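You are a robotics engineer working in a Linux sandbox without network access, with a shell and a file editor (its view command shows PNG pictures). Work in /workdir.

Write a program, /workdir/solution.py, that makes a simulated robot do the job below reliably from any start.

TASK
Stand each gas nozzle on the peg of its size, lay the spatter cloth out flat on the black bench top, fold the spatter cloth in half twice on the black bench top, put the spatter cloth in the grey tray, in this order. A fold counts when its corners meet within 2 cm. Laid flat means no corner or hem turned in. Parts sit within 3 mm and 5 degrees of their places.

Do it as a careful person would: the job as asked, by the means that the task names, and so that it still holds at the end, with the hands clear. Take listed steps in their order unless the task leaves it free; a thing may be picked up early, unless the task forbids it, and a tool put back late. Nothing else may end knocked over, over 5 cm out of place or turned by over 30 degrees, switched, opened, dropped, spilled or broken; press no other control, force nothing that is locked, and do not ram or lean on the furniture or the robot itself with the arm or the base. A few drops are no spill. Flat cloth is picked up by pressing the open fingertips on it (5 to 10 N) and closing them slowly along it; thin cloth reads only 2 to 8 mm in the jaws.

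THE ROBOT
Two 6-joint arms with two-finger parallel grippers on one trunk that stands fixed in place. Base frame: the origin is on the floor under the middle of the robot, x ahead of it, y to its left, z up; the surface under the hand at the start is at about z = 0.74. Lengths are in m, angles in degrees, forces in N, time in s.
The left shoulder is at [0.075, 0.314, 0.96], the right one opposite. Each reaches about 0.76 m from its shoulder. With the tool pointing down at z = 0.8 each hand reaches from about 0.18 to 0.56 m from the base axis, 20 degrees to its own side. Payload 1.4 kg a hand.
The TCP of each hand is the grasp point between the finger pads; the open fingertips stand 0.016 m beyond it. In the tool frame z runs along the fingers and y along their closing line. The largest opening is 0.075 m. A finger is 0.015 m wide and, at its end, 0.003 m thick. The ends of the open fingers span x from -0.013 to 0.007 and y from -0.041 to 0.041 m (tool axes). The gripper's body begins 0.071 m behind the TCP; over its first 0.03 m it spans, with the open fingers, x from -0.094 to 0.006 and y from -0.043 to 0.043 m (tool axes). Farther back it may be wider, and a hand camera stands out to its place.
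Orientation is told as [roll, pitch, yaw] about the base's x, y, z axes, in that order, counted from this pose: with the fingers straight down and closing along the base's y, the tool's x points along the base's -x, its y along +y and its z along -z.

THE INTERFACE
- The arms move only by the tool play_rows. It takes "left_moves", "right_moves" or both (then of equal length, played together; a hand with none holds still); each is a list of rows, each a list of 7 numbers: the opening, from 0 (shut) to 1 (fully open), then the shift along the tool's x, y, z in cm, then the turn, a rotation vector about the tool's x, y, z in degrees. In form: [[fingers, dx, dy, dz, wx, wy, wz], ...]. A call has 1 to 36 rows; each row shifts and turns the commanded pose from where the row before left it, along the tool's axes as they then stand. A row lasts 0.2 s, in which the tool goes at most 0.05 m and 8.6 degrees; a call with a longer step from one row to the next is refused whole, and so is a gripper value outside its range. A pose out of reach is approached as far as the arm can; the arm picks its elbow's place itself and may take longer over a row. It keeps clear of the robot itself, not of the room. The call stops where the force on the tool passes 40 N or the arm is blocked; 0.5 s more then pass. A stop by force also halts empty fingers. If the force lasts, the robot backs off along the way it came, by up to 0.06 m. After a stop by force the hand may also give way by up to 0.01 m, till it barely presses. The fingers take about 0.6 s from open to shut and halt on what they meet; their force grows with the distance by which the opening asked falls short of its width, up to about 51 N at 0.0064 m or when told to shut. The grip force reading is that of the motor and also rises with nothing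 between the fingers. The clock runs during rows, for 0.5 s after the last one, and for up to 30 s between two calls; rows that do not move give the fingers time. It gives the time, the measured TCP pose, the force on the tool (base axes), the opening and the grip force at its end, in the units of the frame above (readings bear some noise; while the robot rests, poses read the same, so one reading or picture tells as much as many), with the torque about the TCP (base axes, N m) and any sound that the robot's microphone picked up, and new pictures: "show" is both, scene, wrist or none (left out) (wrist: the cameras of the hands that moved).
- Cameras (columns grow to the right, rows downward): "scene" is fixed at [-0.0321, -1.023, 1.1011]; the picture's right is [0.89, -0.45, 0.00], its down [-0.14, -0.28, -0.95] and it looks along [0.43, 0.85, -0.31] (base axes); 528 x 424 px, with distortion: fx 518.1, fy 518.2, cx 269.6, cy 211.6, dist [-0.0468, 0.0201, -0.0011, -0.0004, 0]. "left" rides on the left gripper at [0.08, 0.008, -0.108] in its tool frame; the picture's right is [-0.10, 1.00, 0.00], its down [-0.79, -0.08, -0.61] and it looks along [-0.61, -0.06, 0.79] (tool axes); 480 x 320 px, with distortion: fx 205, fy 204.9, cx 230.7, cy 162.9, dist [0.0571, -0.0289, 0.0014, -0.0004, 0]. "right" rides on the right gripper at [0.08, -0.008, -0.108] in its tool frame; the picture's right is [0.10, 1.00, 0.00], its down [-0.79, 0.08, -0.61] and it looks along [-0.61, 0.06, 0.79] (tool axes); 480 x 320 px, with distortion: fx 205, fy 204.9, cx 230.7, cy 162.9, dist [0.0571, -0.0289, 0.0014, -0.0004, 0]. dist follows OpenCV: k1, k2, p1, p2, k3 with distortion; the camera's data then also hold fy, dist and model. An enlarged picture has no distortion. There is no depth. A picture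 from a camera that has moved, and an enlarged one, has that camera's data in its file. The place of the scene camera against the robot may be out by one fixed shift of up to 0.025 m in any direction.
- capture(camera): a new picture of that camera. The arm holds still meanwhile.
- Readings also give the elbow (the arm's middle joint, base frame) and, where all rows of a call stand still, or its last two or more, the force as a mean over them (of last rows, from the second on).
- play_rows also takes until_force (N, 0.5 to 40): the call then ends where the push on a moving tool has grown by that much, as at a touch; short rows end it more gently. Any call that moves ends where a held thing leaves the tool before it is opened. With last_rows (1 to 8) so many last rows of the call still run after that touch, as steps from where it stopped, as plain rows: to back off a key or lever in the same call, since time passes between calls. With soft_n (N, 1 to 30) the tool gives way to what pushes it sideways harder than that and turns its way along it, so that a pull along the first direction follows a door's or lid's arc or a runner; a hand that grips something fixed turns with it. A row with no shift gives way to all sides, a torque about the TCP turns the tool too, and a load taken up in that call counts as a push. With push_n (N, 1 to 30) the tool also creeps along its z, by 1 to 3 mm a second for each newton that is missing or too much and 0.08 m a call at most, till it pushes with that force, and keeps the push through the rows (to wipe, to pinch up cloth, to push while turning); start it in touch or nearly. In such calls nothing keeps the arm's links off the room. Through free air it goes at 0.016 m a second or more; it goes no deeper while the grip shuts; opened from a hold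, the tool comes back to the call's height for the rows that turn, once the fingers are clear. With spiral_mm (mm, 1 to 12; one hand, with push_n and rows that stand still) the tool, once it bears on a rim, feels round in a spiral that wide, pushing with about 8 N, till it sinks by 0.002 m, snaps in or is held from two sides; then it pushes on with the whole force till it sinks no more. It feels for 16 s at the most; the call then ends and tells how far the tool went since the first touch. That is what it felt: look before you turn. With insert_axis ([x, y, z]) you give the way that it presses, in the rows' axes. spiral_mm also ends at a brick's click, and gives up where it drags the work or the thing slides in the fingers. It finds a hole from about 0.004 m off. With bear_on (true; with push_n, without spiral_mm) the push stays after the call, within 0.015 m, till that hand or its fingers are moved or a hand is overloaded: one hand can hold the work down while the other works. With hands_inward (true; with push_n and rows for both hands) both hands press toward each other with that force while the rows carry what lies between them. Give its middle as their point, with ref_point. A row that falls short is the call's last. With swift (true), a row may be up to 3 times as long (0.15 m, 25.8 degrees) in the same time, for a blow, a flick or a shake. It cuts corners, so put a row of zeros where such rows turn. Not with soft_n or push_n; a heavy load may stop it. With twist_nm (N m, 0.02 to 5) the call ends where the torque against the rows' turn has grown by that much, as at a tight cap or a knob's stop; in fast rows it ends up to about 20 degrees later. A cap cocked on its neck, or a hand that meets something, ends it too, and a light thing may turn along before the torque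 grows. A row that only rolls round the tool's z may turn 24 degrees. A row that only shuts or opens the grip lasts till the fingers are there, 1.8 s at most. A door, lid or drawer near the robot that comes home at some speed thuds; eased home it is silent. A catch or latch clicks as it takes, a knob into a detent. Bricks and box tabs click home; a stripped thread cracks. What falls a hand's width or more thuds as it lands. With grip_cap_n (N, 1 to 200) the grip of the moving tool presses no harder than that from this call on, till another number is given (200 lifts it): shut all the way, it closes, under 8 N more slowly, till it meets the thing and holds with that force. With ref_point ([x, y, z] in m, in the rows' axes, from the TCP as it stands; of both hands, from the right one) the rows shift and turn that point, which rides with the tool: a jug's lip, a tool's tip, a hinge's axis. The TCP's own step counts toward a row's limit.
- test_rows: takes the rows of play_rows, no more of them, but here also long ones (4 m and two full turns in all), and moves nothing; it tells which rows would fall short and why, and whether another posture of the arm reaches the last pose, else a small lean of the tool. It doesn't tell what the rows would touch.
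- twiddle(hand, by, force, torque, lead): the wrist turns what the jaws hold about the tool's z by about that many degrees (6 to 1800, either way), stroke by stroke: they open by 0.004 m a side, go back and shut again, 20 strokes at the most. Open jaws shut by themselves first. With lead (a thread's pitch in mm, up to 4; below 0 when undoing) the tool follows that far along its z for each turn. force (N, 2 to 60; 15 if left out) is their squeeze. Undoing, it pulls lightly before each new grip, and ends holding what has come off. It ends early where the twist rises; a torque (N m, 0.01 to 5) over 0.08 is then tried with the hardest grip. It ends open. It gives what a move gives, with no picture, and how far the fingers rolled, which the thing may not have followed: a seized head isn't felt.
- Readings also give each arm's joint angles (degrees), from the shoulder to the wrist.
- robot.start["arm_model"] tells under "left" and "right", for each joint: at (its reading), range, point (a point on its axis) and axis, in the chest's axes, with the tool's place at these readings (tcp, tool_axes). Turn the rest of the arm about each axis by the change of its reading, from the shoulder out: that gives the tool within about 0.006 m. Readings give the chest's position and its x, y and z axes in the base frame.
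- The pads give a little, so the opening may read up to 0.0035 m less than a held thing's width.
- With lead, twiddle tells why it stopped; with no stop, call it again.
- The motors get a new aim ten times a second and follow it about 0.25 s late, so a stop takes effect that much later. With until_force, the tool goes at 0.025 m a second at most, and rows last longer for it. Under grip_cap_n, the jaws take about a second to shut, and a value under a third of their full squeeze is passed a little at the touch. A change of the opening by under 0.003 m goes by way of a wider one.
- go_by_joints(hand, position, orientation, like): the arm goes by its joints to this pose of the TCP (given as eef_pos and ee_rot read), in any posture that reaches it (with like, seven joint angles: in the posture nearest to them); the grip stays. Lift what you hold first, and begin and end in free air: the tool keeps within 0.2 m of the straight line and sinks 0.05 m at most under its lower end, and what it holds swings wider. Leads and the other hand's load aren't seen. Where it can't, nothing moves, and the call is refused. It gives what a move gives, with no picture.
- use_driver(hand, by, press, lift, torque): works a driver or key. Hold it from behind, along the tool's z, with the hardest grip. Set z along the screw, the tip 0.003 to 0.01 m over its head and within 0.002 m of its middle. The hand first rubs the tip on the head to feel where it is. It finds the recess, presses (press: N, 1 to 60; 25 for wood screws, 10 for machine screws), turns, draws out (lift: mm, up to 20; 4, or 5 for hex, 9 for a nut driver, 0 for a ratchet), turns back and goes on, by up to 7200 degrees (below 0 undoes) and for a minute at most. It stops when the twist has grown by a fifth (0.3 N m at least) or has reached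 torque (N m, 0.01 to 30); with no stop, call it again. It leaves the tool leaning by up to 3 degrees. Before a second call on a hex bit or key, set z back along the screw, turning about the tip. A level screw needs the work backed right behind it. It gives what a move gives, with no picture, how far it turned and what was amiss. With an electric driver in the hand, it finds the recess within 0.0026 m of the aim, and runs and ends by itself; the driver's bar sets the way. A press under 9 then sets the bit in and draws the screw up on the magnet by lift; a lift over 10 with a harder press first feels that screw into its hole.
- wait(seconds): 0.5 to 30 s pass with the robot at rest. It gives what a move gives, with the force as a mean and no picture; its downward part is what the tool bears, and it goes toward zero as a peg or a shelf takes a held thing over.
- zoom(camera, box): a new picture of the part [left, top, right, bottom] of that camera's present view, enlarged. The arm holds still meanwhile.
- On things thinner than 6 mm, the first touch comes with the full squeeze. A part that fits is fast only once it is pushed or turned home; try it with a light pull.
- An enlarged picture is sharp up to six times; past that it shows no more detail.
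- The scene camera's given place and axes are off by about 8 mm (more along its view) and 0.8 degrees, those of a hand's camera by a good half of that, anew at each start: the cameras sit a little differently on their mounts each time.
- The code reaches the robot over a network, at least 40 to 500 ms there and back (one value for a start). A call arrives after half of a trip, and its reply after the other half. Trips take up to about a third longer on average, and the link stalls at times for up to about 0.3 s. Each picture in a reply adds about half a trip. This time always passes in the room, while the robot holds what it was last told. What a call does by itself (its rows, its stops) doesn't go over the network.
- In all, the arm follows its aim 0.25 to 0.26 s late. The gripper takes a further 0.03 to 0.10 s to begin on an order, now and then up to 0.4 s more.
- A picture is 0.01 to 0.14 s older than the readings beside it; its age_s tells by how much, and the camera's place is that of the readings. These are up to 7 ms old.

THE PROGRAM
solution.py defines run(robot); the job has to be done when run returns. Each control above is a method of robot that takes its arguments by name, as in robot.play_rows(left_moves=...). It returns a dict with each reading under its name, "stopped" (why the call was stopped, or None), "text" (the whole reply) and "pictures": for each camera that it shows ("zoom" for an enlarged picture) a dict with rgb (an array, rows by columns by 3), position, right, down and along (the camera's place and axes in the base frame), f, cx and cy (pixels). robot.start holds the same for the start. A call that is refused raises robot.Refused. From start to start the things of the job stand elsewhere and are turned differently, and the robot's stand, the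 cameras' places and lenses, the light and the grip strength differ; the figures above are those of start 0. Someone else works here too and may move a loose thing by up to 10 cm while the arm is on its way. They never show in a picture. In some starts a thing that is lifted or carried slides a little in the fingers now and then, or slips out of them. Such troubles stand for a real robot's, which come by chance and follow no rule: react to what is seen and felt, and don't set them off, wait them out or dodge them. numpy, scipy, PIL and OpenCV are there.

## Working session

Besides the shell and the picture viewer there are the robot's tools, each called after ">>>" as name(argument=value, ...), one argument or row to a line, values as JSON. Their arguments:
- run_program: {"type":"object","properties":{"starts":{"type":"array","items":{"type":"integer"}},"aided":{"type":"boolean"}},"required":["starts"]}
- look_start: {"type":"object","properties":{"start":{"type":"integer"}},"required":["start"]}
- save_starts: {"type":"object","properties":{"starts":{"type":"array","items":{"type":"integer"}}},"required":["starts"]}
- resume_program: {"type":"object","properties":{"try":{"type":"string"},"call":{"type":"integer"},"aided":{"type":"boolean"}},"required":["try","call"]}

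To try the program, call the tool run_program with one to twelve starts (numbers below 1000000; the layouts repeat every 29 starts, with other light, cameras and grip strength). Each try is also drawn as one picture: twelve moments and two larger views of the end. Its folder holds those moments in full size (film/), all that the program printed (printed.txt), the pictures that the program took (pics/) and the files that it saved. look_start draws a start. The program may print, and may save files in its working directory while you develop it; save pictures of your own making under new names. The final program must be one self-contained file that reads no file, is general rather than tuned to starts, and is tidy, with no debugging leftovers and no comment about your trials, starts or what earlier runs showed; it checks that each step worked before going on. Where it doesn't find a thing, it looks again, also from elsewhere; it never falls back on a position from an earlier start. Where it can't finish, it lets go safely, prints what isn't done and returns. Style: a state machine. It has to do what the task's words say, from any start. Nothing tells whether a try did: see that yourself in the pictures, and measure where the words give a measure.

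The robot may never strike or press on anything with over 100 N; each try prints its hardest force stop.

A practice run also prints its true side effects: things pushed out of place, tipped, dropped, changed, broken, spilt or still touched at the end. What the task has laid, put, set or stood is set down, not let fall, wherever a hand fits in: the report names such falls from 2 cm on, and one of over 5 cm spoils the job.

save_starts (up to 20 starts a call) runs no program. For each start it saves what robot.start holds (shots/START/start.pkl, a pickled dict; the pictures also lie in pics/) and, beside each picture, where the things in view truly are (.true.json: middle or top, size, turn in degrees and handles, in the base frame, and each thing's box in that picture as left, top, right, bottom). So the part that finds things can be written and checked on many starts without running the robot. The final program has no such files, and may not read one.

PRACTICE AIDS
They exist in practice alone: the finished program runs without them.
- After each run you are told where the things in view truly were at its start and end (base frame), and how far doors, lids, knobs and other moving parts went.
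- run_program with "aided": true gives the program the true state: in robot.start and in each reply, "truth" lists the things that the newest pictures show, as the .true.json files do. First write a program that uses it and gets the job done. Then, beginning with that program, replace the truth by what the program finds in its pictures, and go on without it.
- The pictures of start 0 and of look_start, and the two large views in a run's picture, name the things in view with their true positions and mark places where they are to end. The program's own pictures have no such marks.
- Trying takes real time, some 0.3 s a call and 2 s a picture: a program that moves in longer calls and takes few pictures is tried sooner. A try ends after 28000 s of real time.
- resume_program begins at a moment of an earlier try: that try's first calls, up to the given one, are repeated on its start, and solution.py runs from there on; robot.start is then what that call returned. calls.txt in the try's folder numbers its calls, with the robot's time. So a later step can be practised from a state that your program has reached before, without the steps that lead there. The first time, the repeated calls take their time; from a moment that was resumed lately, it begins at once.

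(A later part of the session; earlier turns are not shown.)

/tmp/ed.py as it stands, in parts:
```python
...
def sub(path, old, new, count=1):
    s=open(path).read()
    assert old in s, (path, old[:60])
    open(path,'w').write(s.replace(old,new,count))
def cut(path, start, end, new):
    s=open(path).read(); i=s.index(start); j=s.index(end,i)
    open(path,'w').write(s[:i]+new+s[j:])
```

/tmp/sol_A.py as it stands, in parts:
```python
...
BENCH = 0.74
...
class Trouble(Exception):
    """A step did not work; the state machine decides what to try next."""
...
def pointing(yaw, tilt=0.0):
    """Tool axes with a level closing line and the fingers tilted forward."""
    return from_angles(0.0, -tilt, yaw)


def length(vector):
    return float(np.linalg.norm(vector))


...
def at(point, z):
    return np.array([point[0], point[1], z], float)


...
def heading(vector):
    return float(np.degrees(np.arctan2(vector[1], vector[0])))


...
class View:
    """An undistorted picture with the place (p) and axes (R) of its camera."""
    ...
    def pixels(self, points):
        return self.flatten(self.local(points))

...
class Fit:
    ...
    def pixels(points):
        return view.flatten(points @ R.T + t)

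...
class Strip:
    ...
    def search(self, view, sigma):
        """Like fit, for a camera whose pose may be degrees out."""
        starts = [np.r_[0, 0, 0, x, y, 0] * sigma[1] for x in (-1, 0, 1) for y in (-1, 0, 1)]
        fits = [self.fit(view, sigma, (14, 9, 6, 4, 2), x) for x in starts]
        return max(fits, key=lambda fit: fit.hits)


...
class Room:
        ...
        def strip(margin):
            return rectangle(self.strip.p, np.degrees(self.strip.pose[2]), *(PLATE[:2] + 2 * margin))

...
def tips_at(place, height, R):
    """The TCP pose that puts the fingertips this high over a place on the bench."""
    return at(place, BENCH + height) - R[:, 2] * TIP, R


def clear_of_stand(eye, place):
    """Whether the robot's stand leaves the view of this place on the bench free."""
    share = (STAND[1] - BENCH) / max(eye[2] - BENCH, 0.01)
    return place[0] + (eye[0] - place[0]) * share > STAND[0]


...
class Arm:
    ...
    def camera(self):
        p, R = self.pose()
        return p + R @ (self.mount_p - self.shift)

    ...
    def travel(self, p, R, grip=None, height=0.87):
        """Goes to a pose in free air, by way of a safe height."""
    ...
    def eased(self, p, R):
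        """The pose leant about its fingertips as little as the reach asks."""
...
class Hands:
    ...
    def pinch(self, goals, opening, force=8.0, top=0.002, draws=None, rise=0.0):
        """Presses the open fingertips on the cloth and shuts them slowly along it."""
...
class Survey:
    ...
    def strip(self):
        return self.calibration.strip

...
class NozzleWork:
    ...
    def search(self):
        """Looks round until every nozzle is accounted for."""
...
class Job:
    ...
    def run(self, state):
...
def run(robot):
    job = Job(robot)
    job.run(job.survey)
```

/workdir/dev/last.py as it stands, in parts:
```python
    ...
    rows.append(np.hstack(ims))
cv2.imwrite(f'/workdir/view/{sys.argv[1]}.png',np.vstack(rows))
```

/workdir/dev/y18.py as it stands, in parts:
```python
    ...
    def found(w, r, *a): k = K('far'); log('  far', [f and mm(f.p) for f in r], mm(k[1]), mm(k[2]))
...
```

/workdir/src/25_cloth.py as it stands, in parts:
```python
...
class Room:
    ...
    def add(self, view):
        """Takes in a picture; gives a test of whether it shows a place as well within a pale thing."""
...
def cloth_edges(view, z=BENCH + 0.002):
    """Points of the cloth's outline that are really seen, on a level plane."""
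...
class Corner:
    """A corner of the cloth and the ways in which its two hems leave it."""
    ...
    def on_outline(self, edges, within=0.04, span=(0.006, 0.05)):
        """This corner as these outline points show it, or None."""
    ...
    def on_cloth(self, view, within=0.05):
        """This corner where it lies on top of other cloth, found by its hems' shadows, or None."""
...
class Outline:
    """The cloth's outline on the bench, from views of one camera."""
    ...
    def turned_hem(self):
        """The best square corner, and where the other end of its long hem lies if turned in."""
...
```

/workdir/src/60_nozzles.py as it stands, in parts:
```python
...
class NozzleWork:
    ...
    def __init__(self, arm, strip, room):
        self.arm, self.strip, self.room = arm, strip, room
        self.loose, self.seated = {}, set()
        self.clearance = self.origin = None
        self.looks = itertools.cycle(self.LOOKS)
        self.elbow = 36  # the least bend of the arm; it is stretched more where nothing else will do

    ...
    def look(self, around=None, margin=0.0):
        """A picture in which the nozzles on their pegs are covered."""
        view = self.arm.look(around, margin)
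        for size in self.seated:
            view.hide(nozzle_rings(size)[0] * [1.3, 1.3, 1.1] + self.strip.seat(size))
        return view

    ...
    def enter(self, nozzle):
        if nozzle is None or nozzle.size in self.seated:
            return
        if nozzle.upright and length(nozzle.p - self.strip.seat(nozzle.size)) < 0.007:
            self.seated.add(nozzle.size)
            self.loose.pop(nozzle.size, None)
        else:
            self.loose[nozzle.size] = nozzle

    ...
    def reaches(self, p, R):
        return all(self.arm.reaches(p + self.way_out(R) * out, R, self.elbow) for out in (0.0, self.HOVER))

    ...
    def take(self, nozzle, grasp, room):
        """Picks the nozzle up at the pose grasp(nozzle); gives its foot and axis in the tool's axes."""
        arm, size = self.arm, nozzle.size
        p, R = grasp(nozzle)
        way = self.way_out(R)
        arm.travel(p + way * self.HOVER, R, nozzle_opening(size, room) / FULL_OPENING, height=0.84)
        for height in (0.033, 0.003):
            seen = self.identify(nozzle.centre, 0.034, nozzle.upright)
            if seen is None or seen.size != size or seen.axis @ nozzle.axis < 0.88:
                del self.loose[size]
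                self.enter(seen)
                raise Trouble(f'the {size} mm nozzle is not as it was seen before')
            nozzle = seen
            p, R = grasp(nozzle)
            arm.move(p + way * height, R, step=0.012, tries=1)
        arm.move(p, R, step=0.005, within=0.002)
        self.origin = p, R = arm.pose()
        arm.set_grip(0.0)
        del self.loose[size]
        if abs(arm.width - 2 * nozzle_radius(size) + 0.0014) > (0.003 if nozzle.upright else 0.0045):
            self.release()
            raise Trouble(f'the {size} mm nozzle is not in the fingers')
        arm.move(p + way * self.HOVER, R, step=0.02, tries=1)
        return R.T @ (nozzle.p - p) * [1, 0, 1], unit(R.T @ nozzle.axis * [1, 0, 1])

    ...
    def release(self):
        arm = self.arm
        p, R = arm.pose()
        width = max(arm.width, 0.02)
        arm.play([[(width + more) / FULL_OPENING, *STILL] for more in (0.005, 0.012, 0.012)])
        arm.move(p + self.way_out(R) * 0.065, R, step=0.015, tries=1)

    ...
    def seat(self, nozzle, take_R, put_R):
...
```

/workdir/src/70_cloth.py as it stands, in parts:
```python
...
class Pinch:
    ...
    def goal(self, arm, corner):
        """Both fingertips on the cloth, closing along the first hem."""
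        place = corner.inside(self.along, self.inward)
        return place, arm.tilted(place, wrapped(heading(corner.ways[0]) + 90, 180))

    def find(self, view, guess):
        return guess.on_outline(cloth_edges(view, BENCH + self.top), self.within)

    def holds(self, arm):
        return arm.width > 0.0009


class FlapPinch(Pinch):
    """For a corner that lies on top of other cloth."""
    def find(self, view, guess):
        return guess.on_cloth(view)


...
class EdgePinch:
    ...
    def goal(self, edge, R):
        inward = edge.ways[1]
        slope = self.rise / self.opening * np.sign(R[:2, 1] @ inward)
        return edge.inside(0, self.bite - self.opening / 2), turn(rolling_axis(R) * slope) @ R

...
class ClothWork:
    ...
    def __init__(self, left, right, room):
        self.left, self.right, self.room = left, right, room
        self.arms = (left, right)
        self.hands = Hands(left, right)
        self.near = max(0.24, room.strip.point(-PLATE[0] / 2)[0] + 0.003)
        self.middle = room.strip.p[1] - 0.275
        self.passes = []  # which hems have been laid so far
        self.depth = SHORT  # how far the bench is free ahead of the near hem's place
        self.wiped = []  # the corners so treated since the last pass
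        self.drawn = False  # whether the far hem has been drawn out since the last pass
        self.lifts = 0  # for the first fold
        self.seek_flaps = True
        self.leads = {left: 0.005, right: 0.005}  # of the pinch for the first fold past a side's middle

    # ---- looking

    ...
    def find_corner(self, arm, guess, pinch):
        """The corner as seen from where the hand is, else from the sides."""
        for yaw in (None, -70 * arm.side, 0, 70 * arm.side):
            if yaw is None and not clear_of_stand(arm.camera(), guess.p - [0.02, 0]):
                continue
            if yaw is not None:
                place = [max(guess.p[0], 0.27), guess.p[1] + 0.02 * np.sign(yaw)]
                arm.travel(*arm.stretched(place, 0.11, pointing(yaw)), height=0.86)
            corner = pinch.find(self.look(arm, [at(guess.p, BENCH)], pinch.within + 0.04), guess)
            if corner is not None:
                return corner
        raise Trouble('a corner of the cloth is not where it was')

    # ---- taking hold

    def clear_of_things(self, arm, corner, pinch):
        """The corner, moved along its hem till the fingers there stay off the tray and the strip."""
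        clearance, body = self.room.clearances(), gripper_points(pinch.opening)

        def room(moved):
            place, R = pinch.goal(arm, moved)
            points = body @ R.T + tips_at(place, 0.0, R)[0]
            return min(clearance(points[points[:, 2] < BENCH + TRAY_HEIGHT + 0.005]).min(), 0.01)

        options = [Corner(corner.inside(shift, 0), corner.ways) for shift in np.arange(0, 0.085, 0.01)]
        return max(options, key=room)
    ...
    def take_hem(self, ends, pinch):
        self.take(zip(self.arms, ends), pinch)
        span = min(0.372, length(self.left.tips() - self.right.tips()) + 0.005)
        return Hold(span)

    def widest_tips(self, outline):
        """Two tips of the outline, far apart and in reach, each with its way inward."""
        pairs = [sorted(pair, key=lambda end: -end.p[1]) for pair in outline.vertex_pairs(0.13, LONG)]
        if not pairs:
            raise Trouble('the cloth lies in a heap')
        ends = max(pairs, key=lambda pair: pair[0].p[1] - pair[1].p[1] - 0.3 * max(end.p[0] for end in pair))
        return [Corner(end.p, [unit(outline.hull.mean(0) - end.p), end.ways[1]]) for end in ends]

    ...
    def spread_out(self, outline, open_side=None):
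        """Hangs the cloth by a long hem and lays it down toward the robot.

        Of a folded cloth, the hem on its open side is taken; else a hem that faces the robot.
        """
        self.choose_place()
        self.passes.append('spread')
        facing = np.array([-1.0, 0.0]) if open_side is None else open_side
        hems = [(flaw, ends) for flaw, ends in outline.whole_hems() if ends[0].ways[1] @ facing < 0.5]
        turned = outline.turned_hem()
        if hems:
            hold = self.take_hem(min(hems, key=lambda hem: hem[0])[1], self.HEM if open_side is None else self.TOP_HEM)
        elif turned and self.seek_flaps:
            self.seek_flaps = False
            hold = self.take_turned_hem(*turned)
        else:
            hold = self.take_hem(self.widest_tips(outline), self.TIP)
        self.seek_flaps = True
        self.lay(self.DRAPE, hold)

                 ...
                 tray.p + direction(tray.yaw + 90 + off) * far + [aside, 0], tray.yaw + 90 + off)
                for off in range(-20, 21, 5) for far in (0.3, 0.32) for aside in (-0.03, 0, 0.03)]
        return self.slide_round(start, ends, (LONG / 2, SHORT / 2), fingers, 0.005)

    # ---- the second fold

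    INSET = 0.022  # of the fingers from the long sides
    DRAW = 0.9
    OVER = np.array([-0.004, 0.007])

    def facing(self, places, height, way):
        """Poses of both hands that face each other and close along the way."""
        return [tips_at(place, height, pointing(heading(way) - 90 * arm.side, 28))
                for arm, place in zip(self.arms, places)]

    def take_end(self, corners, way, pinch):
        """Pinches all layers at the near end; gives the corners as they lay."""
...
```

View /workdir/view/a.png

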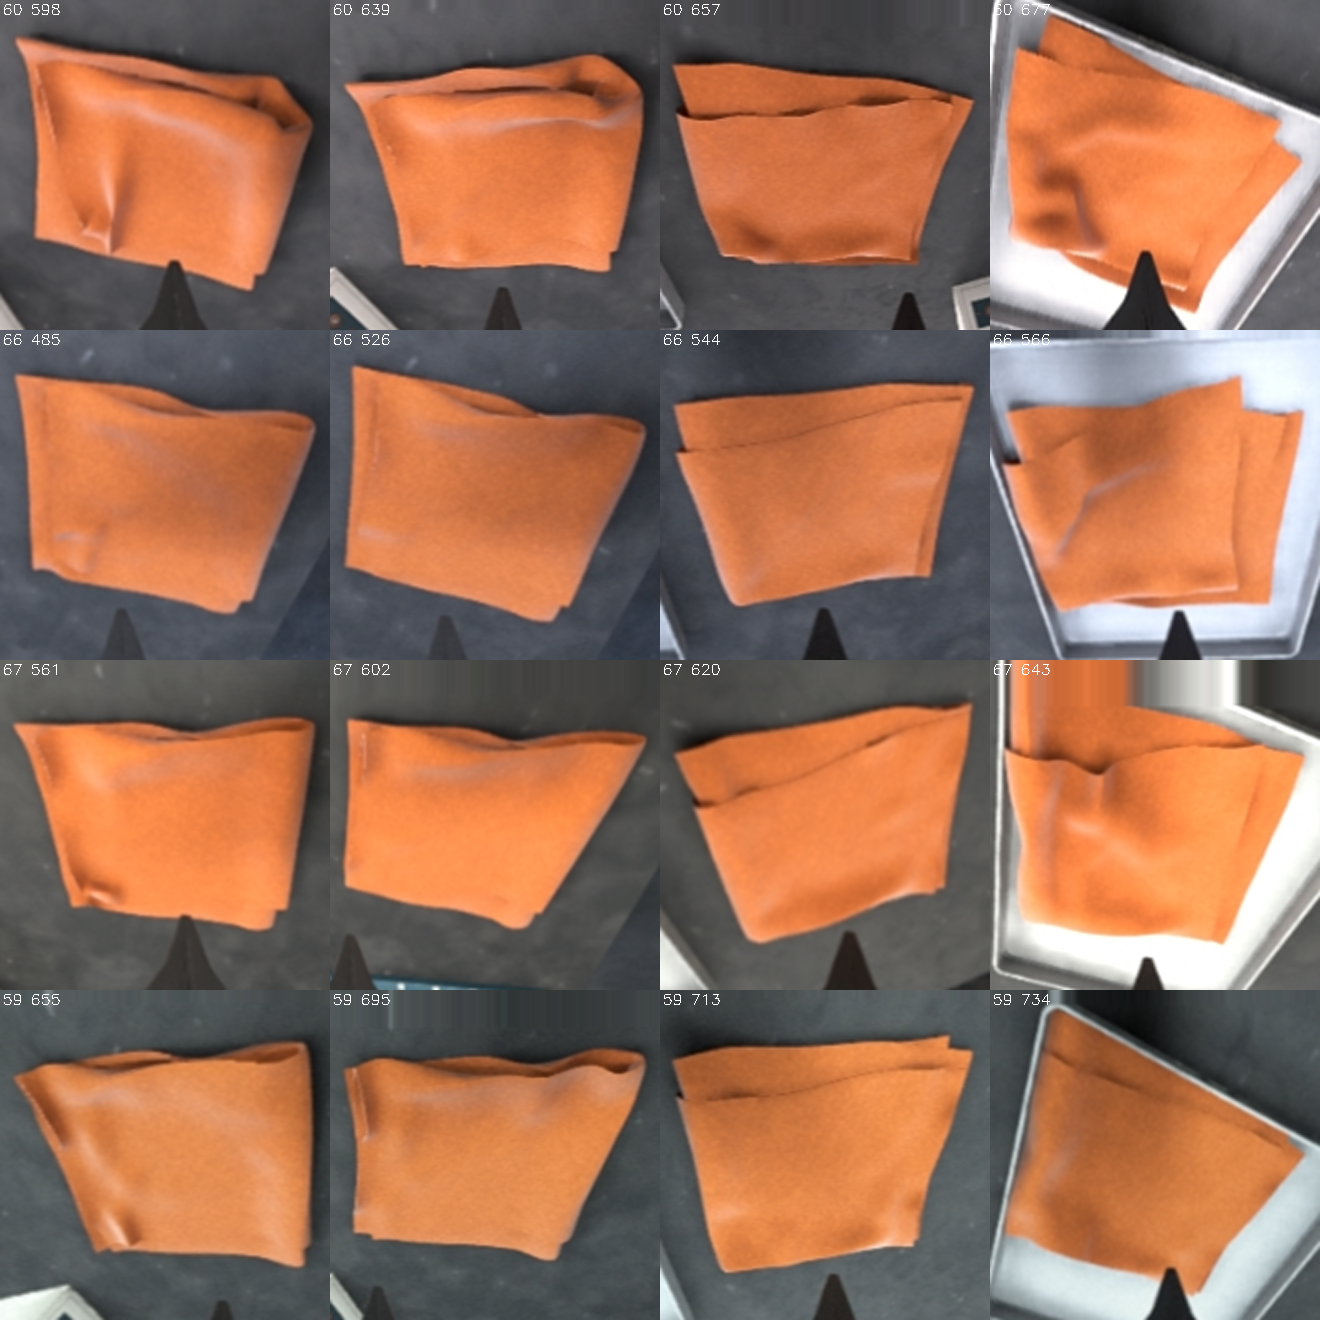

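```bash
cd /workdir; python - <<'E'
import re
for k in (32,34,39,43,42,46,30):
    L=open(f'runs/095_start{k}/log.txt').read().split('\n')
    idx=[i for i,l in enumerate(L) if re.search(r"pinch \[\('r', [\d.]+\)\]",l)]
    qs=[i for i,l in enumerate(L) if re.match(r'#\d+ q ',l)]
    idx=[i for i in idx if i>len(L)*.72]
    for i in idx[:4]:
        rows=[l for l in L[i-9:i] if 'play_rows' in l][-4:]
        print(k,L[i].split('[')[1], ' | '.join(re.sub(r".*\| r \[[-\d.]+, [-\d.]+, ([\d.]+)\] \[([-\d.]+), ([-\d.]+), [-\d.]+\] F(\[.*?\]) (w[\d.]+).*",r"z\1 r\2 F\4 \5",l) for l in rows))
E
cat dev/v31.py | head -40; cat dev/yj.py | head -70
```

```text
32 ('r', 14.0)] z0.7564 r5.4 F[-1.7, 1.0, 13.7] w0.0577 | z0.7563 r4.9 F[-1.9, 0.9, 13.4] w0.0577 | z0.7569 r5.2 F[-2.3, -3.6, 16.3] w0.0143 | z0.7599 r7.3 F[2.8, -0.1, 2.6] w0.014
34 ('r', 12.5)] z0.7558 r3.9 F[-0.5, 1.5, 12.3] w0.0581 | z0.7556 r3.3 F[-0.8, 1.6, 10.9] w0.0583 | z0.7557 r4.4 F[1.0, -2.8, 12.4] w0.0127 | z0.7585 r5.7 F[2.1, -0.5, 3.1] w0.0125
39 ('r', 11.8)] z0.7573 r3.8 F[-1.7, 0.9, 10.9] w0.0576 | z0.7571 r3.5 F[-0.5, 0.6, 14.4] w0.0576 | z0.7562 r4.1 F[-2.3, -3.6, 13.4] w0.0124 | z0.7591 r5.3 F[2.3, -1.0, -0.1] w0.0118
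43 ('r', 11.2)] z0.7579 r6.3 F[-2.0, 1.3, 12.5] w0.058 | z0.7574 r5.5 F[-0.7, 1.4, 11.8] w0.058 | z0.7579 r5.6 F[-0.9, -2.0, 11.7] w0.0117 | z0.7608 r8.0 F[2.7, 0.0, 1.4] w0.0112
42 ('r', 3.4)] z0.7578 r5.2 F[-0.4, 0.4, 13.9] w0.0578 | z0.7576 r4.5 F[-0.9, 0.3, 12.7] w0.0578 | z0.7578 r4.2 F[-0.4, -3.7, 13.4] w0.0034 | z0.7609 r6.5 F[0.8, -1.1, 2.4] w0.0034
42 ('r', 4.9)] z0.769 r3.6 F[3.0, 1.0, 0.8] w0.0581 | z0.7571 r2.5 F[1.4, 0.9, 14.1] w0.0581 | z0.7577 r6.2 F[-2.6, -4.1, 13.7] w0.0053 | z0.7603 r7.2 F[-0.2, -1.3, 3.1] w0.0049
42 ('r', 11.8)] z0.757 r2.2 F[0.9, -1.6, 13.9] w0.0578 | z0.7569 r2.6 F[-0.4, -1.4, 13.9] w0.0578 | z0.7568 r9.3 F[-2.7, -3.1, 13.3] w0.0122 | z0.7596 r10.4 F[0.4, -1.3, 2.6] w0.0118
46 ('r', 3.6)] z0.7565 r4.3 F[0.6, 1.0, 13.7] w0.0578 | z0.7562 r3.6 F[0.2, 0.9, 13.0] w0.0578 | z0.7557 r4.2 F[-0.6, -3.1, 15.5] w0.006 | z0.7582 r5.2 F[-0.5, -1.5, 2.7] w0.0036
46 ('r', 3.6)] z0.7706 r1.9 F[0.6, 0.1, 0.2] w0.0578 | z0.7554 r1.8 F[-0.7, 0.3, 11.5] w0.0576 | z0.7563 r6.8 F[-0.5, -2.6, 13.4] w0.0077 | z0.7646 r7.6 F[0.2, -1.6, 4.8] w0.0036
46 ('r', 11.5)] z0.7552 r1.4 F[0.3, -2.3, 13.1] w0.0578 | z0.7555 r1.7 F[0.1, -0.6, 13.1] w0.0578 | z0.7552 r8.8 F[1.2, -3.9, 14.4] w0.012 | z0.7573 r8.9 F[1.0, -1.6, 2.2] w0.0115
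30 ('r', 2.7)] z0.7726 r3.6 F[1.1, 0.0, 0.9] w0.0582 | z0.7556 r2.7 F[-1.9, -0.3, 13.4] w0.0582 | z0.7577 r7.2 F[-2.0, -2.8, 13.7] w0.0063 | z0.7663 r8.8 F[0.0, -0.9, 2.7] w0.0027
30 ('r', 2.7)] z0.7561 r1.6 F[-1.1, -0.9, 12.1] w0.0582 | z0.7558 r2.5 F[1.3, -0.1, 13.7] w0.0582 | z0.756 r10.0 F[-3.0, -1.9, 13.4] w0.0033 | z0.7589 r10.4 F[-0.4, -1.1, 1.8] w0.0027
30 ('r', 2.4)] z0.756 r3.9 F[0.6, 0.6, 12.4] w0.0579 | z0.7556 r3.1 F[-0.5, -0.2, 13.6] w0.0579 | z0.7562 r5.7 F[-2.7, -3.1, 14.7] w0.0036 | z0.7586 r7.0 F[-0.1, -1.4, 4.0] w0.0024
def variant0(self, corners, show, SH=-0.02, DRAW=0.9, TILT=0, H=0.08, OP=0.058, BITE=0.042, F=13.0, RISE=0.008, SIDE=0.0):
    arm, tray = self.right, self.room.tray
    pinch = EdgePinch(OP, BITE, RISE, 0.008)
    hands, edge = Hands(arm), self.middle_of(corners[0], corners[1], 1)
    edge.p = edge.inside(SH, 0)
    R = arm.tilted(edge.p, heading(edge.ways[0]))
    hands.hover([pinch.goal(edge, R)], 0.075, pinch.opening)
    edge = self.onto_edge(edge, cloth_edges(self.look(arm, [at(edge.p, BENCH)], 0.07), BENCH + 0.008))
    hands.pinch([pinch.goal(edge, R)], pinch.opening, F, pinch.top, [edge.ways[1] * DRAW], pinch.rise)
    show('pinched')
    start, end = arm.tips()[:2], tray.p + tray.way * 0.09 + across(tray.way) * SIDE
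    yaws = heading(edge.ways[0]), tray.yaw
    tilt = turn(np.cross(at(tray.way, 0), UP) * np.radians(TILT))
    for n, (share, height) in enumerate(((0.0, 0.03), (0.05, H - .01), (0.2, H), (0.4, H), (0.6, H), (0.8, H), (1.0, 0.05), (1.0, 0.022))):
        self.carry(hands, [[arm.stretched(start + (end - start) * share, height, tilt @ pointing(np.interp(share, (0, 1), yaws)))]], 0.02)
        if n in (1, 3, 5): show(f'{share}')
    hands.let_go(0.026, 0.14); show('end')
    k = K('e'); both('out', mm(np.abs((k[:, :2] - tray.p) @ np.array([tray.way, across(tray.way)]).T).max(0)))
def variant(*a):
    L = open('/workdir/dev/v31.txt').read().split('\n'); open('/workdir/dev/v31.txt', 'w').write('\n'.join(L[1:]))
    both(L[0]); variant0(*a, **eval(f'dict({L[0]})'))
# the Job with true states logged
def cs(v): return str(v).replace(', ', ',')
def K(tag=''): return y.cloth(tag, log)
def short(k): return cs(mm(np.array([length((k[i] - k[i-3])[:2]) for i in range(4)]) - [LONG, SHORT] * 2))
def rel(k, way):
    k = k.copy(); k[:, :2] = k[:, :2] @ np.array([way, across(way)]).T; return k
def g1(k): return cs(mm(k[0, :2] - k[3, :2])) + cs(mm(k[1, :2] - k[2, :2]))
def g2(k, yaw=None):
    k = rel(k, direction(J.lie[1] if yaw is None else yaw)); o = k[1] * [1, 1, 0] + [0, 0, .74]
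    return f'M{max(mm([length(a-b) for a in k for b in k]))} ' + ''.join(cs(mm(k[i] - o)) for i in (0, 3, 2))
PW = []
def say(t):
    both(f'#{y.spy.n}', t, *PW); PW.clear()
def setup(y, cal=True):
    global J, both
    old = both
    def both(*a): (log if ' pinch' in str(a[0]) else old)(*a)
    wrap(Hands, 'pinch', lambda h, r, *a, **k: PW.append('/'.join(str(m1(arm.width)) for arm in h.arms)))
    def seen(c): return cs(mm(side_lengths(c))) + f'b{max(mm([q.blunt for q in c]))}'
    def flat(j, r):
        k = K('flat')
        if j.cloth.passes: say(f'{j.cloth.passes[-1][0]}{"".join(map(str, j.cloth.wiped))}{"d"*j.cloth.drawn} L{short(k)} s{seen(j.corners)}')
    wrap(Job, 'check_flat', flat)
    def half(j, r):
        k = K('half'); log('  seen', seen(j.corners))
        if r != j.fold_second: say(f'f1 {g1(k)} s{seen(j.corners)} {r.__name__[:6]}')
    wrap(Job, 'check_halved', half)
    wrap(Job, 'fold_second', lambda j, r: say(f'f2 y{round(j.lie[1])} ' + g2(K('f2'))))
    def held(w, *a): y.L.look(); K('held')
    wrap(ClothWork, 'shed', before=held)
    wrap(Job, 'wipe', lambda j, r: y.L.look([at(J.corners[3].p, BENCH)], .05))
    def quart(j, r):
        k = K('q'); log('  seen', seen(j.corners))
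        (log if r == j.turn_to_tray else say)(f'q {g2(k)} s{seen(j.corners)} {r.__name__[:6]}')
    wrap(Job, 'check_quartered', quart)
    def carried(w, r, hands, *a):
        if J.done == 4: y.R.look(); log('   carried', g2(K('carried'), w.room.tray.yaw + 90))
    wrap(ClothWork, 'carry', carried)
    def pinched(h, r, *a, **k):
        if J.done == 4: y.R.look(); log('   pinched', g2(K('pinched')))
    wrap(Hands, 'pinch', pinched)
    def tray(j, r):
        k = K('tray'); t = j.cloth.room.tray; say(f'tray {g2(k, t.yaw + 90)} out{mm(np.abs((k[:, :2] - t.p) @ np.array([t.way, across(t.way)]).T).max())} done{j.done}')
    wrap(Job, 'check_tray', tray)
    def surveyed(j, r):
        pickle.dump((y.L.offsets, y.L.shift, y.R.offsets, y.R.shift, j.nozzles.strip.pose), open('cal.pkl', 'wb'))
    wrap(Job, 'survey', surveyed)
    wrap(Job, 'find_tray', before=lambda j: say(f'noz t{round(time.time() - T0)}'))
    J = Job(y.spy); y.L, y.R, y.link = J.left, J.right, J.left.link
    wrap(Job, 'free_hands', before=lambda j: log(f'#{y.spy.n} FREE', traceback.format_exc()))
    if cal: y.calibrate(); J.nozzles = NozzleWork(y.L, y.strip, y.room)
    return J
```

```bash
cd /workdir; python - <<'E'
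import re
for k in (32,34,42,46,30):
    L=open(f'runs/095_start{k}/log.txt').read().split('\n')
    i0=[i for i,l in enumerate(L) if re.search(r"pinch \[\('r', [\d.]+\)\]",l) and i>len(L)*.72]
    for i in i0[:3]:
        prev=[l for l in L[:i] if l.strip().startswith('corners')][-1]
        nxt=[l for l in L[i:] if l.strip().startswith('corners')][0]
        a,b=[__import__('numpy').array(eval(x.strip()[8:])) for x in (prev,nxt)]
        print(k,L[i].split('[')[1][:12],'moved',(b-a).tolist(), [l.strip() for l in L[i:i+8] if 'pinched M' in l])
E
ls runs/095_start42/pics | tail -60 | grep png | tr '\n' ' '; grep -n "pinch \[" runs/095_start42/log.txt | tail -3; grep -n "pinch \[" runs/095_start46/log.txt | tail -3;  grep -n "pinch \[" runs/095_start32/log.txt | tail -1
```

```text
32 ('r', 14.0)] moved [[-1, -9, 0], [0, -7, 0], [0, -7, 0], [0, -7, 1]] ['pinched M16 [6,10,8][6,-6,10][0,5,3]']
34 ('r', 12.5)] moved [[9, -3, 0], [10, 0, 0], [11, 0, 0], [11, 1, 0]] ['pinched M18 [6,11,6][14,11,5][11,7,3]']
42 ('r', 3.4)] moved [[2, -10, 0], [6, -1, 0], [6, -1, 0], [6, -1, 0]] ['pinched M19 [-2,12,11][12,11,3][13,4,3]']
42 ('r', 4.9)] moved [[4, -23, -1], [4, -5, 0], [4, -6, 1], [9, -14, 2]] ['pinched M29 [-13,9,10][8,6,4][15,6,3]']
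42 ('r', 11.8)] moved [[-3, -2, 0], [-2, -1, 0], [-2, -2, 0], [-2, -1, 0]] ['pinched M23 [5,19,9][17,16,1][17,7,1]']
46 ('r', 3.6)] moved [[10, -10, -3], [10, -11, 0], [10, -11, 0], [11, -10, -1]] ['pinched M16 [-1,7,13][5,9,13][7,5,3]']
46 ('r', 3.6)] moved [[2, -9, -3], [1, -2, 0], [1, -3, 0], [1, -3, 1]] ['pinched M32 [-1,32,1][8,16,5][10,7,4]']
46 ('r', 11.5)] moved [[-1, -4, 0], [-1, -3, 0], [-1, -3, 0], [-1, -3, 0]] ['pinched M45 [4,45,2][7,16,2][12,8,3]']
30 ('r', 2.7)] moved [[-7, 5, -1], [-9, 7, 0], [-9, 8, 0], [-9, 8, -1]] ['pinched M18 [-3,-9,12][12,-5,3][2,-10,3]']
30 ('r', 2.7)] moved [[4, -10, -1], [-1, -1, 0], [-1, 0, 0], [5, -8, 0]] ['pinched M369 [-157,327,6][-98,321,1][3,-5,4]']
30 ('r', 2.4)] moved [[-2, -10, -1], [-5, 2, 0], [-4, 2, 0], [4, -3, 0]] ['pinched M370 [-212,295,6][-141,297,1][4,-5,4]']
658_right.png 660_right.png 661_scene.png 663_zoom.png 677_right.png 678_scene.png 682_right.png 720_zoom.png 723_right.png 725_right.png 726_scene.png 728_zoom.png 735_right.png 736_scene.png 740_right.png 778_zoom.png 781_right.png 783_right.png 784_scene.png 786_zoom.png 796_right.png 797_scene.png 799_right.png 800_scene.png 802_right.png 803_scene.png 805_right.png 806_scene.png 810_right.png 811_scene.png 683:#627 pinch [('r', 3.4)]
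759:#684 pinch [('r', 4.9)]
838:#744 pinch [('r', 11.8)]
726:#639 pinch [('r', 3.6)]
802:#696 pinch [('r', 3.6)]
883:#758 pinch [('r', 11.5)]
668:#573 pinch [('r', 14.0)]
```

```bash
cd /workdir; cat > dev/mont.py <<'E'
# mont.py out cols width run:first:last[:kind] ...
import sys, glob, cv2, numpy as np
ims=[]; W=int(sys.argv[3]); cols=int(sys.argv[2])
for a in sys.argv[4:]:
    run,i,j,*kind=a.split(':')
    fs=sorted(glob.glob(f'/workdir/runs/{run}/pics/*.png'), key=lambda f:int(f.split('/')[-1].split('_')[0]))
    if kind: fs=[f for f in fs if kind[0] in f.split('/')[-1]]
    for f in fs[int(i):int(j) if j else None]:
        im=cv2.resize(cv2.imread(f),(W,W*2//3),interpolation=cv2.INTER_AREA); cv2.putText(im,run[-2:]+' '+f.split('/')[-1][:-4],(2,12),0,.45,(0,255,0),1); ims.append(im)
ims+=[ims[0]*0]*(-len(ims)%cols)
cv2.imwrite(f'/workdir/view/{sys.argv[1]}.png',np.vstack([np.hstack(ims[k:k+cols]) for k in range(0,len(ims),cols)]))
E
python dev/mont.py a 4 330 096_start69:-14:-2; python dev/mont.py b 6 230 096_start65:-72::left 2>&1 | tail -1; tail -32 runs/096_start69/calls.txt | tr '\n' ';'; grep -h "noz t\|^real" runs/095_start3[24]/printed.txt; grep -n "def on_cloth" -A36 src/25_cloth.py
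```

```text
372 482.1 s zoom;373 485.9 s play_rows;374 486.3 s capture;375 489.1 s play_rows;376 491.3 s play_rows;377 491.6 s capture;378 493.6 s play_rows;379 494.0 s capture;380 497.5 s play_rows;381 498.0 s zoom;382 500.8 s play_rows;383 503.1 s play_rows;384 503.4 s capture;385 505.3 s play_rows;386 505.6 s capture;387 509.9 s play_rows;388 510.3 s zoom;389 513.0 s play_rows;390 515.9 s play_rows;391 516.3 s capture;392 518.2 s play_rows;393 518.7 s capture;394 522.9 s play_rows;395 523.2 s zoom;396 525.8 s play_rows;397 526.1 s capture;398 528.9 s play_rows;399 532.0 s play_rows;400 532.4 s capture;401 534.1 s play_rows;402 534.5 s capture;403 538.0 s play_rows;#323 noz t364
real 1209
#328 noz t377
real 1215
138:    def on_cloth(self, view, within=0.05):
139-        """This corner where it lies on top of other cloth, found by its hems' shadows, or None."""
140-        grid = Grid(self.p - 0.12, self.p + 0.12, 0.001)
141-        inner = cv2.erode(cloth_mask(view), np.ones((9, 9))).astype(np.float32)
142-        light, seen = view.from_above(view.light, grid, BENCH + 0.004)
143-        inner = view.from_above(inner, grid, BENCH + 0.004)[0] * seen
144-        around = (cv2.GaussianBlur(light * inner, (0, 0), 4)
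145-                  / (cv2.GaussianBlur(inner, (0, 0), 4) + 1e-3))
146-        dark = (around - cv2.GaussianBlur(light, (0, 0), 0.8)) * (inner > 0.99)
147-        dark = np.clip(dark / np.sqrt((dark ** 2).sum() / (inner.sum() + 1) + 1e-12), -1.0, 1.0)
148-        steps = np.arange(-within, within, grid.step)
149-        places = self.p + np.stack(np.meshgrid(steps, steps), -1).reshape(-1, 2)
150-        scores, ways = [], []
151-        for way in self.ways:
152-            trials = [direction(heading(way) + off) for off in range(-18, 19, 2)]
153-            lines = np.array([map_coordinates(
154-                dark, grid.cell(places[:, None] + np.linspace(0.002, 0.06, 30)[:, None] * trial).T,
155-                order=1).mean(0) for trial in trials])
156-            scores.append(lines.max(0))
157-            ways.append(np.array(trials)[lines.argmax(0)])
158-        best = np.argmax(np.sqrt(np.maximum(scores, 0)).sum(0))
159-        if min(score[best] for score in scores) < 0.2:
160-            return None
161-        return Corner(places[best], [way[best] for way in ways])
162-
163-
164-def middle_and_yaw(corners):
165-    """Of the cloth with these corners; the yaw is that from its near side to its far side."""
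166-    places = np.array([corner.p for corner in corners])
167-    return places.mean(0), heading(places[2:].sum(0) - places[:2].sum(0))
168-
169-
170-def side_lengths(corners):
171-    """Of the near, right, far and left side."""
172-    return np.array([length(corners[k].p - corners[k - 3].p) for k in range(4)])
173-
174-
```

View /workdir/view/a.png

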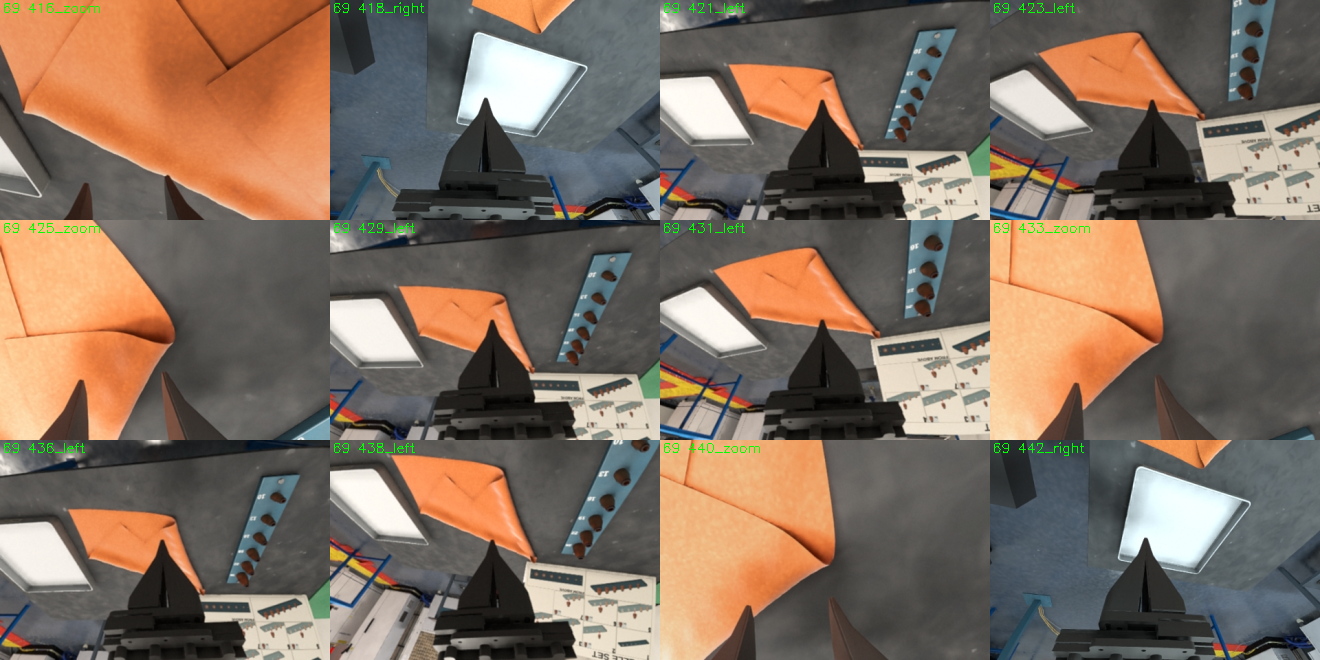

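```bash
cd /workdir; python dev/mont.py a 3 400 096_start69:-19:-13; python dev/mont.py b 6 220 096_start65:-30::left 096_start62:-24::left; grep -n "def turned_hem" -A36 src/25_cloth.py
```

```text
260:    def turned_hem(self):
261-        """The best square corner, and where the other end of its long hem lies if turned in."""
262-        polygon, options = self.polygon(), []
263-        for k, vertex in enumerate(polygon):
264-            others = [other for other in np.roll(polygon, -k, axis=0) if length(other - vertex) > 0.05]
265-            ways = [unit(others[0] - vertex), unit(others[-1] - vertex)]
266-            for guess in (Corner(vertex, ways), Corner(vertex, ways[::-1])):
267-                corner = guess.on_outline(self.edges, 0.03, (0.01, 0.14))
268-                if corner is not None:
269-                    opposite = np.linalg.norm(self.hull - corner.inside(LONG, SHORT), axis=1).min()
270-                    options.append((abs(corner.angle - 90) / 200 + opposite, corner))
271-        if not options:
272-            return None
273-        free = min(options, key=lambda option: option[0])[1]
274-        inward = across(free.ways[0]) * np.sign(across(free.ways[0]) @ free.ways[1])
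275-        along, deep = ((self.edges - free.p) @ way for way in (free.ways[0], inward))
276-        hem_end = along[np.abs(deep) < 0.01].max()
277-        crease = self.edges[(deep > 0.015) & (deep < 0.15) & (along > hem_end - 0.03)]
278-        if len(crease) < 5:
279-            return None
280-        origin, way = fitted_line(crease, inward)
281-        ways = [mirrored(hem, np.zeros(2), way) for hem in (-free.ways[0], inward)]
282-        return free, Corner(mirrored(free.inside(LONG, 0), origin, way), ways)
```

View /workdir/view/a.png

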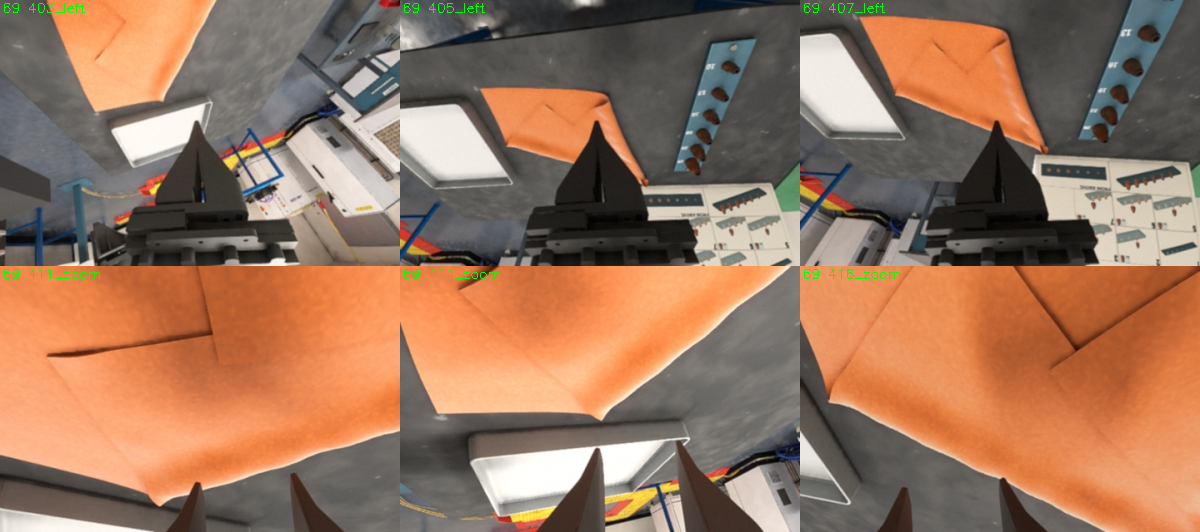

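View /workdir/view/b.png

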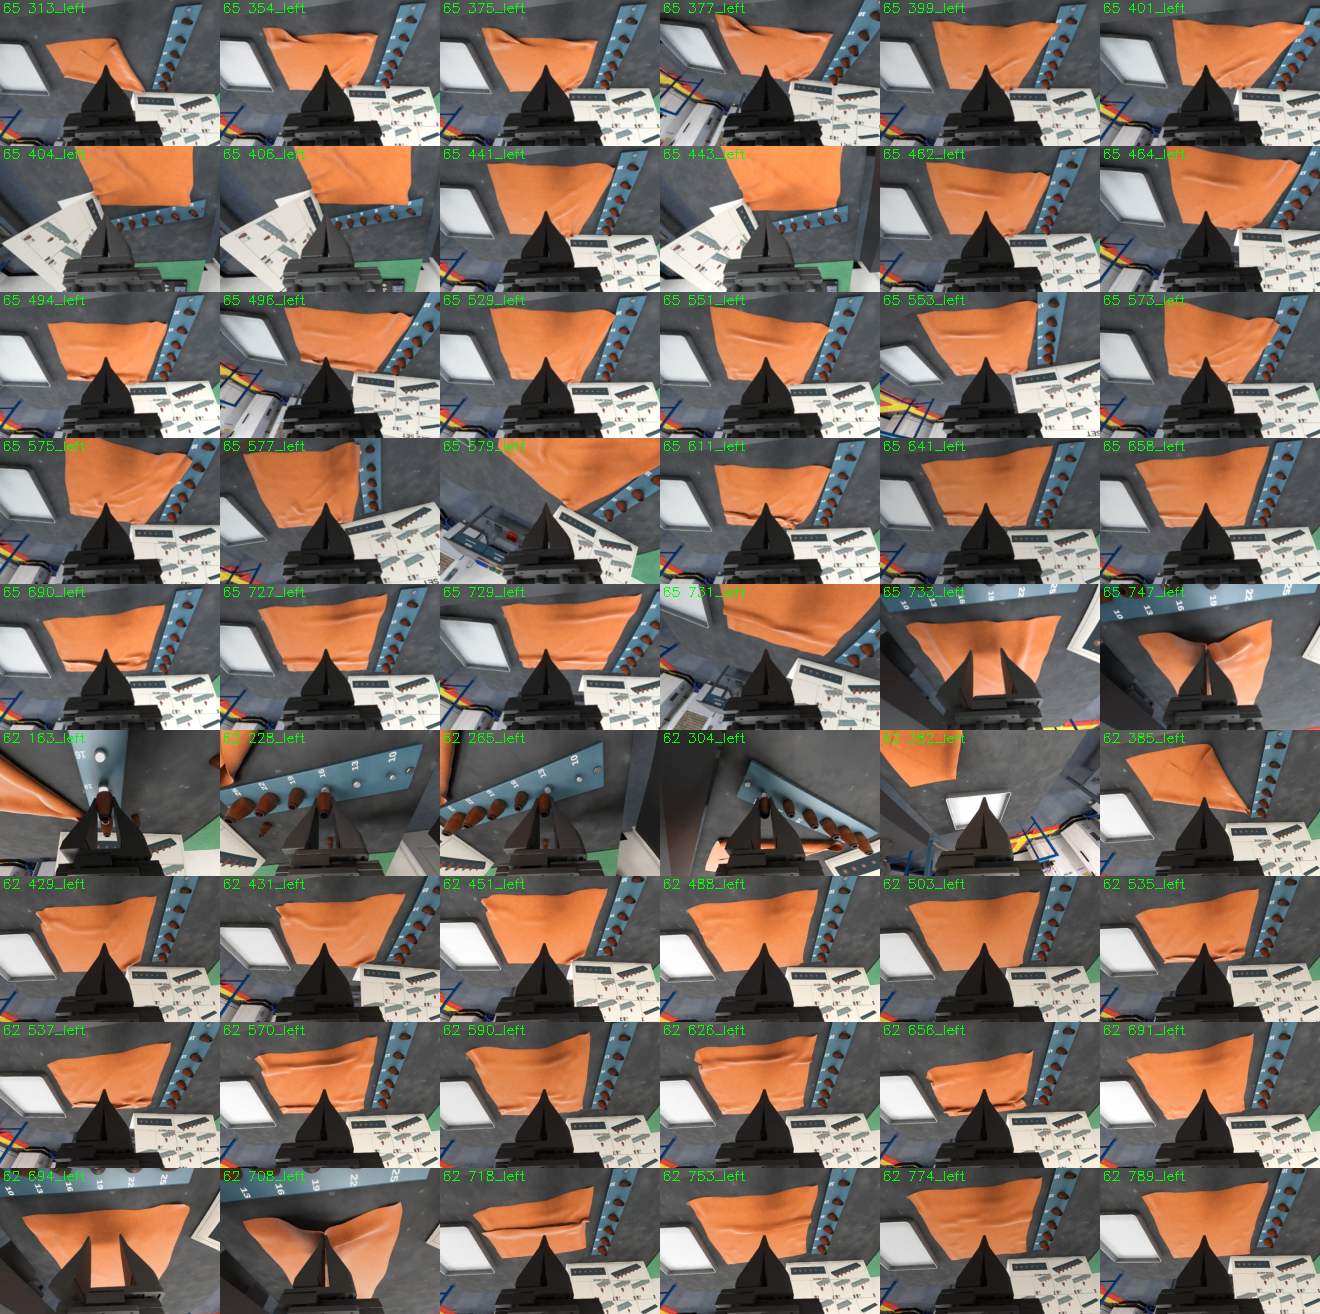

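```bash
cd /workdir; cat > /tmp/e22.py <<'E'
exec(open('/tmp/ed.py').read())
sub('src/25_cloth.py', '''found by its hems' shadows, or None."""''', '''found by its hems' shadows; and how clear they are."""''')
sub('src/25_cloth.py', '''        """This corner where it lies on top of other cloth, found''', '''        """This corner where it lies on other cloth, found''')
sub('src/25_cloth.py', """        if min(score[best] for score in scores) < 0.2:
            return None
        return Corner(places[best], [way[best] for way in ways])
""", """        return Corner(places[best], [way[best] for way in ways]), min(score[best] for score in scores)
""")
sub('src/70_cloth.py', """        return guess.on_outline(cloth_edges(view, BENCH + self.top), self.within)

""", """        return guess.on_outline(cloth_edges(view, BENCH + self.top), self.within)

    def make_out(self, views, guess):
        \"\"\"The corner where no view shows it clearly.\"\"\"
        raise Trouble('a corner of the cloth is not where it was')

""")
sub('src/70_cloth.py', """        return guess.on_cloth(view)
""", """        corner, clearness = guess.on_cloth(view)
        return corner if clearness > 0.2 else None

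    def make_out(self, views, guess):
        corner, clearness = max((guess.on_cloth(view, 0.035) for view in views), key=lambda found: found[1])
        return corner if clearness > 0.04 else super().make_out(views, guess)
""")
cut('src/70_cloth.py', "        for yaw in (None, -70 * arm.side, 0, 70 * arm.side):", "    # ---- taking hold", """        views = []
        for yaw in (None, -70 * arm.side, 0, 70 * arm.side):
            if yaw is None and not clear_of_stand(arm.camera(), guess.p - [0.02, 0]):
                continue
            if yaw is not None:
                place = [max(guess.p[0], 0.27), guess.p[1] + 0.02 * np.sign(yaw)]
                pose = arm.eased(*tips_at(place, 0.11, pointing(yaw)))
                if views and not arm.reaches(*pose):
                    continue
                arm.travel(*pose, height=0.86)
            views.append(self.look(arm, [at(guess.p, BENCH)], pinch.within + 0.04))
            corner = pinch.find(views[-1], guess)
            if corner is not None:
                return corner
        return pinch.make_out(views, guess)

""")
sub('src/70_cloth.py', """            place, R = pinch.goal(arm, moved)
            points = body""", """            try:
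                place, R = pinch.goal(arm, moved)
            except Trouble:
                return -np.inf
            points = body""")
sub('src/70_cloth.py', """        else:
            hold = self.take_hem(self.widest_tips(outline), self.TIP)
""", """        else:
            self.seek_flaps = True
            hold = self.take_hem(self.widest_tips(outline), self.TIP)
""")
sub('src/70_cloth.py', "OVER = np.array([-0.004, 0.007])", "OVER = np.array([-0.001, 0.003])  # how far past the far corner the near one is laid: ahead, to the left")
# nozzles count as seated only once pushed home
sub('src/60_nozzles.py', "        self.loose, self.seated = {}, set()\n", "        self.loose = {}\n        self.pushed, self.seated = set(), set()  # the sizes that went home, and those then seen so\n")
sub('src/60_nozzles.py', "        if nozzle.upright and length(nozzle.p - self.strip.seat(nozzle.size)) < 0.007:\n", "        on_peg = nozzle.upright and length(nozzle.p - self.strip.seat(nozzle.size)) < 0.007\n        if on_peg and nozzle.size in self.pushed:\n")
sub('src/60_nozzles.py', "        p, R = arm.pose()\n        self.release()\n        if not self.sits", "        p, R = arm.pose()\n        self.pushed.add(size)\n        self.release()\n        if not self.sits")
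sub('src/60_nozzles.py', "        del self.loose[size]\n        if abs(arm.width", "        del self.loose[size]\n        self.pushed.discard(size)\n        if abs(arm.width")
E
python /tmp/e22.py; grep -n "on_cloth" src/*.py dev/y*.py | head; cat > /tmp/t69.py <<'E'
exec(open('/workdir/dev/lib.py').read())
import json
def pic(n):
    d=json.load(open(f'/workdir/runs/096_start69/pics/{n}.json')); d['rgb']=cv2.imread(f'/workdir/runs/096_start69/pics/{n}.png')[:,:,::-1].copy(); return d
lens=View(pic('407_left'))
o=Outline([View(pic('407_left'),lens.cast)],BENCH+.002); free,flap=o.turned_hem(); print(free.p,flap.p,[heading(w) for w in flap.ways])
g=Corner(flap.p,flap.ways[::-1])
for n in ('411_zoom','414_zoom','416_zoom'):
    try: v=View(pic(n),lens.cast)
    except Exception as e: print(n,e); continue
    for w in (.05,.035):
        c,s=g.on_cloth(v,w); print(n,w,c.p.round(3),round(s,2),v.pixels([at(c.p,BENCH+.004)]).round(), v.size)
E
python /tmp/t69.py; grep -h "pinch \[" -B1 runs/095_start{32,34,39,43,42,46}/log.txt | grep -B1 "pinch \[('r', [0-9.]*)\]$" | grep -o "| r \[.*\] F" | tail -22
```

```text
src/25_cloth.py:138:    def on_cloth(self, view, within=0.05):
src/70_cloth.py:32:        corner, clearness = guess.on_cloth(view)
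src/70_cloth.py:36:        corner, clearness = max((guess.on_cloth(view, 0.035) for view in views), key=lambda found: found[1])
| r [0.3965, -0.1092, 0.758] [1.4, -0.6, 14.7] F
| r [0.4827, -0.1052, 0.7599] [7.3, 0.5, 3.7] F
| r [0.3167, -0.2155, 0.7574] [-0.6, -1.2, 1.1] F
| r [0.4759, -0.2292, 0.7585] [5.7, 0.4, -9.2] F
| r [0.2792, -0.2047, 0.7573] [-1.7, 2.0, -1.1] F
| r [0.5323, -0.2237, 0.7591] [5.3, -2.0, -5.5] F
| r [0.1986, -0.1463, 0.7616] [0.9, 8.2, -7.3] F
| r [0.4437, -0.1681, 0.7608] [8.0, 2.6, -15.5] F
| r [0.3393, -0.0535, 0.7596] [0.1, 1.5, -0.9] F
| r [0.4923, -0.0526, 0.7609] [6.5, 1.6, -13.7] F
| r [0.4951, -0.0458, 0.7603] [7.2, -3.0, -16.7] F
| r [0.4865, -0.0225, 0.7596] [10.4, 1.1, -15.6] F
| r [0.2593, -0.2197, 0.7575] [-1.2, 4.3, -0.9] F
| r [0.4301, -0.2403, 0.7582] [5.2, -0.3, -2.6] F
| r [0.4188, -0.2363, 0.7646] [7.6, -0.5, -10.3] F
| r [0.3962, -0.233, 0.7573] [8.9, -0.1, -2.2] F
Traceback (most recent call last):
  File "/tmp/t69.py", line 1, in <module>
    exec(open('/workdir/dev/lib.py').read())
    ~~~~^^^^^^^^^^^^^^^^^^^^^^^^^^^^^^^^^^^^
  File "<string>", line 4, in <module>
  File "/workdir/dev/mont.py", line 3, in <module>
    ims=[]; W=int(sys.argv[3]); cols=int(sys.argv[2])
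                  ~~~~~~~~^^^
IndexError: list index out of range
```

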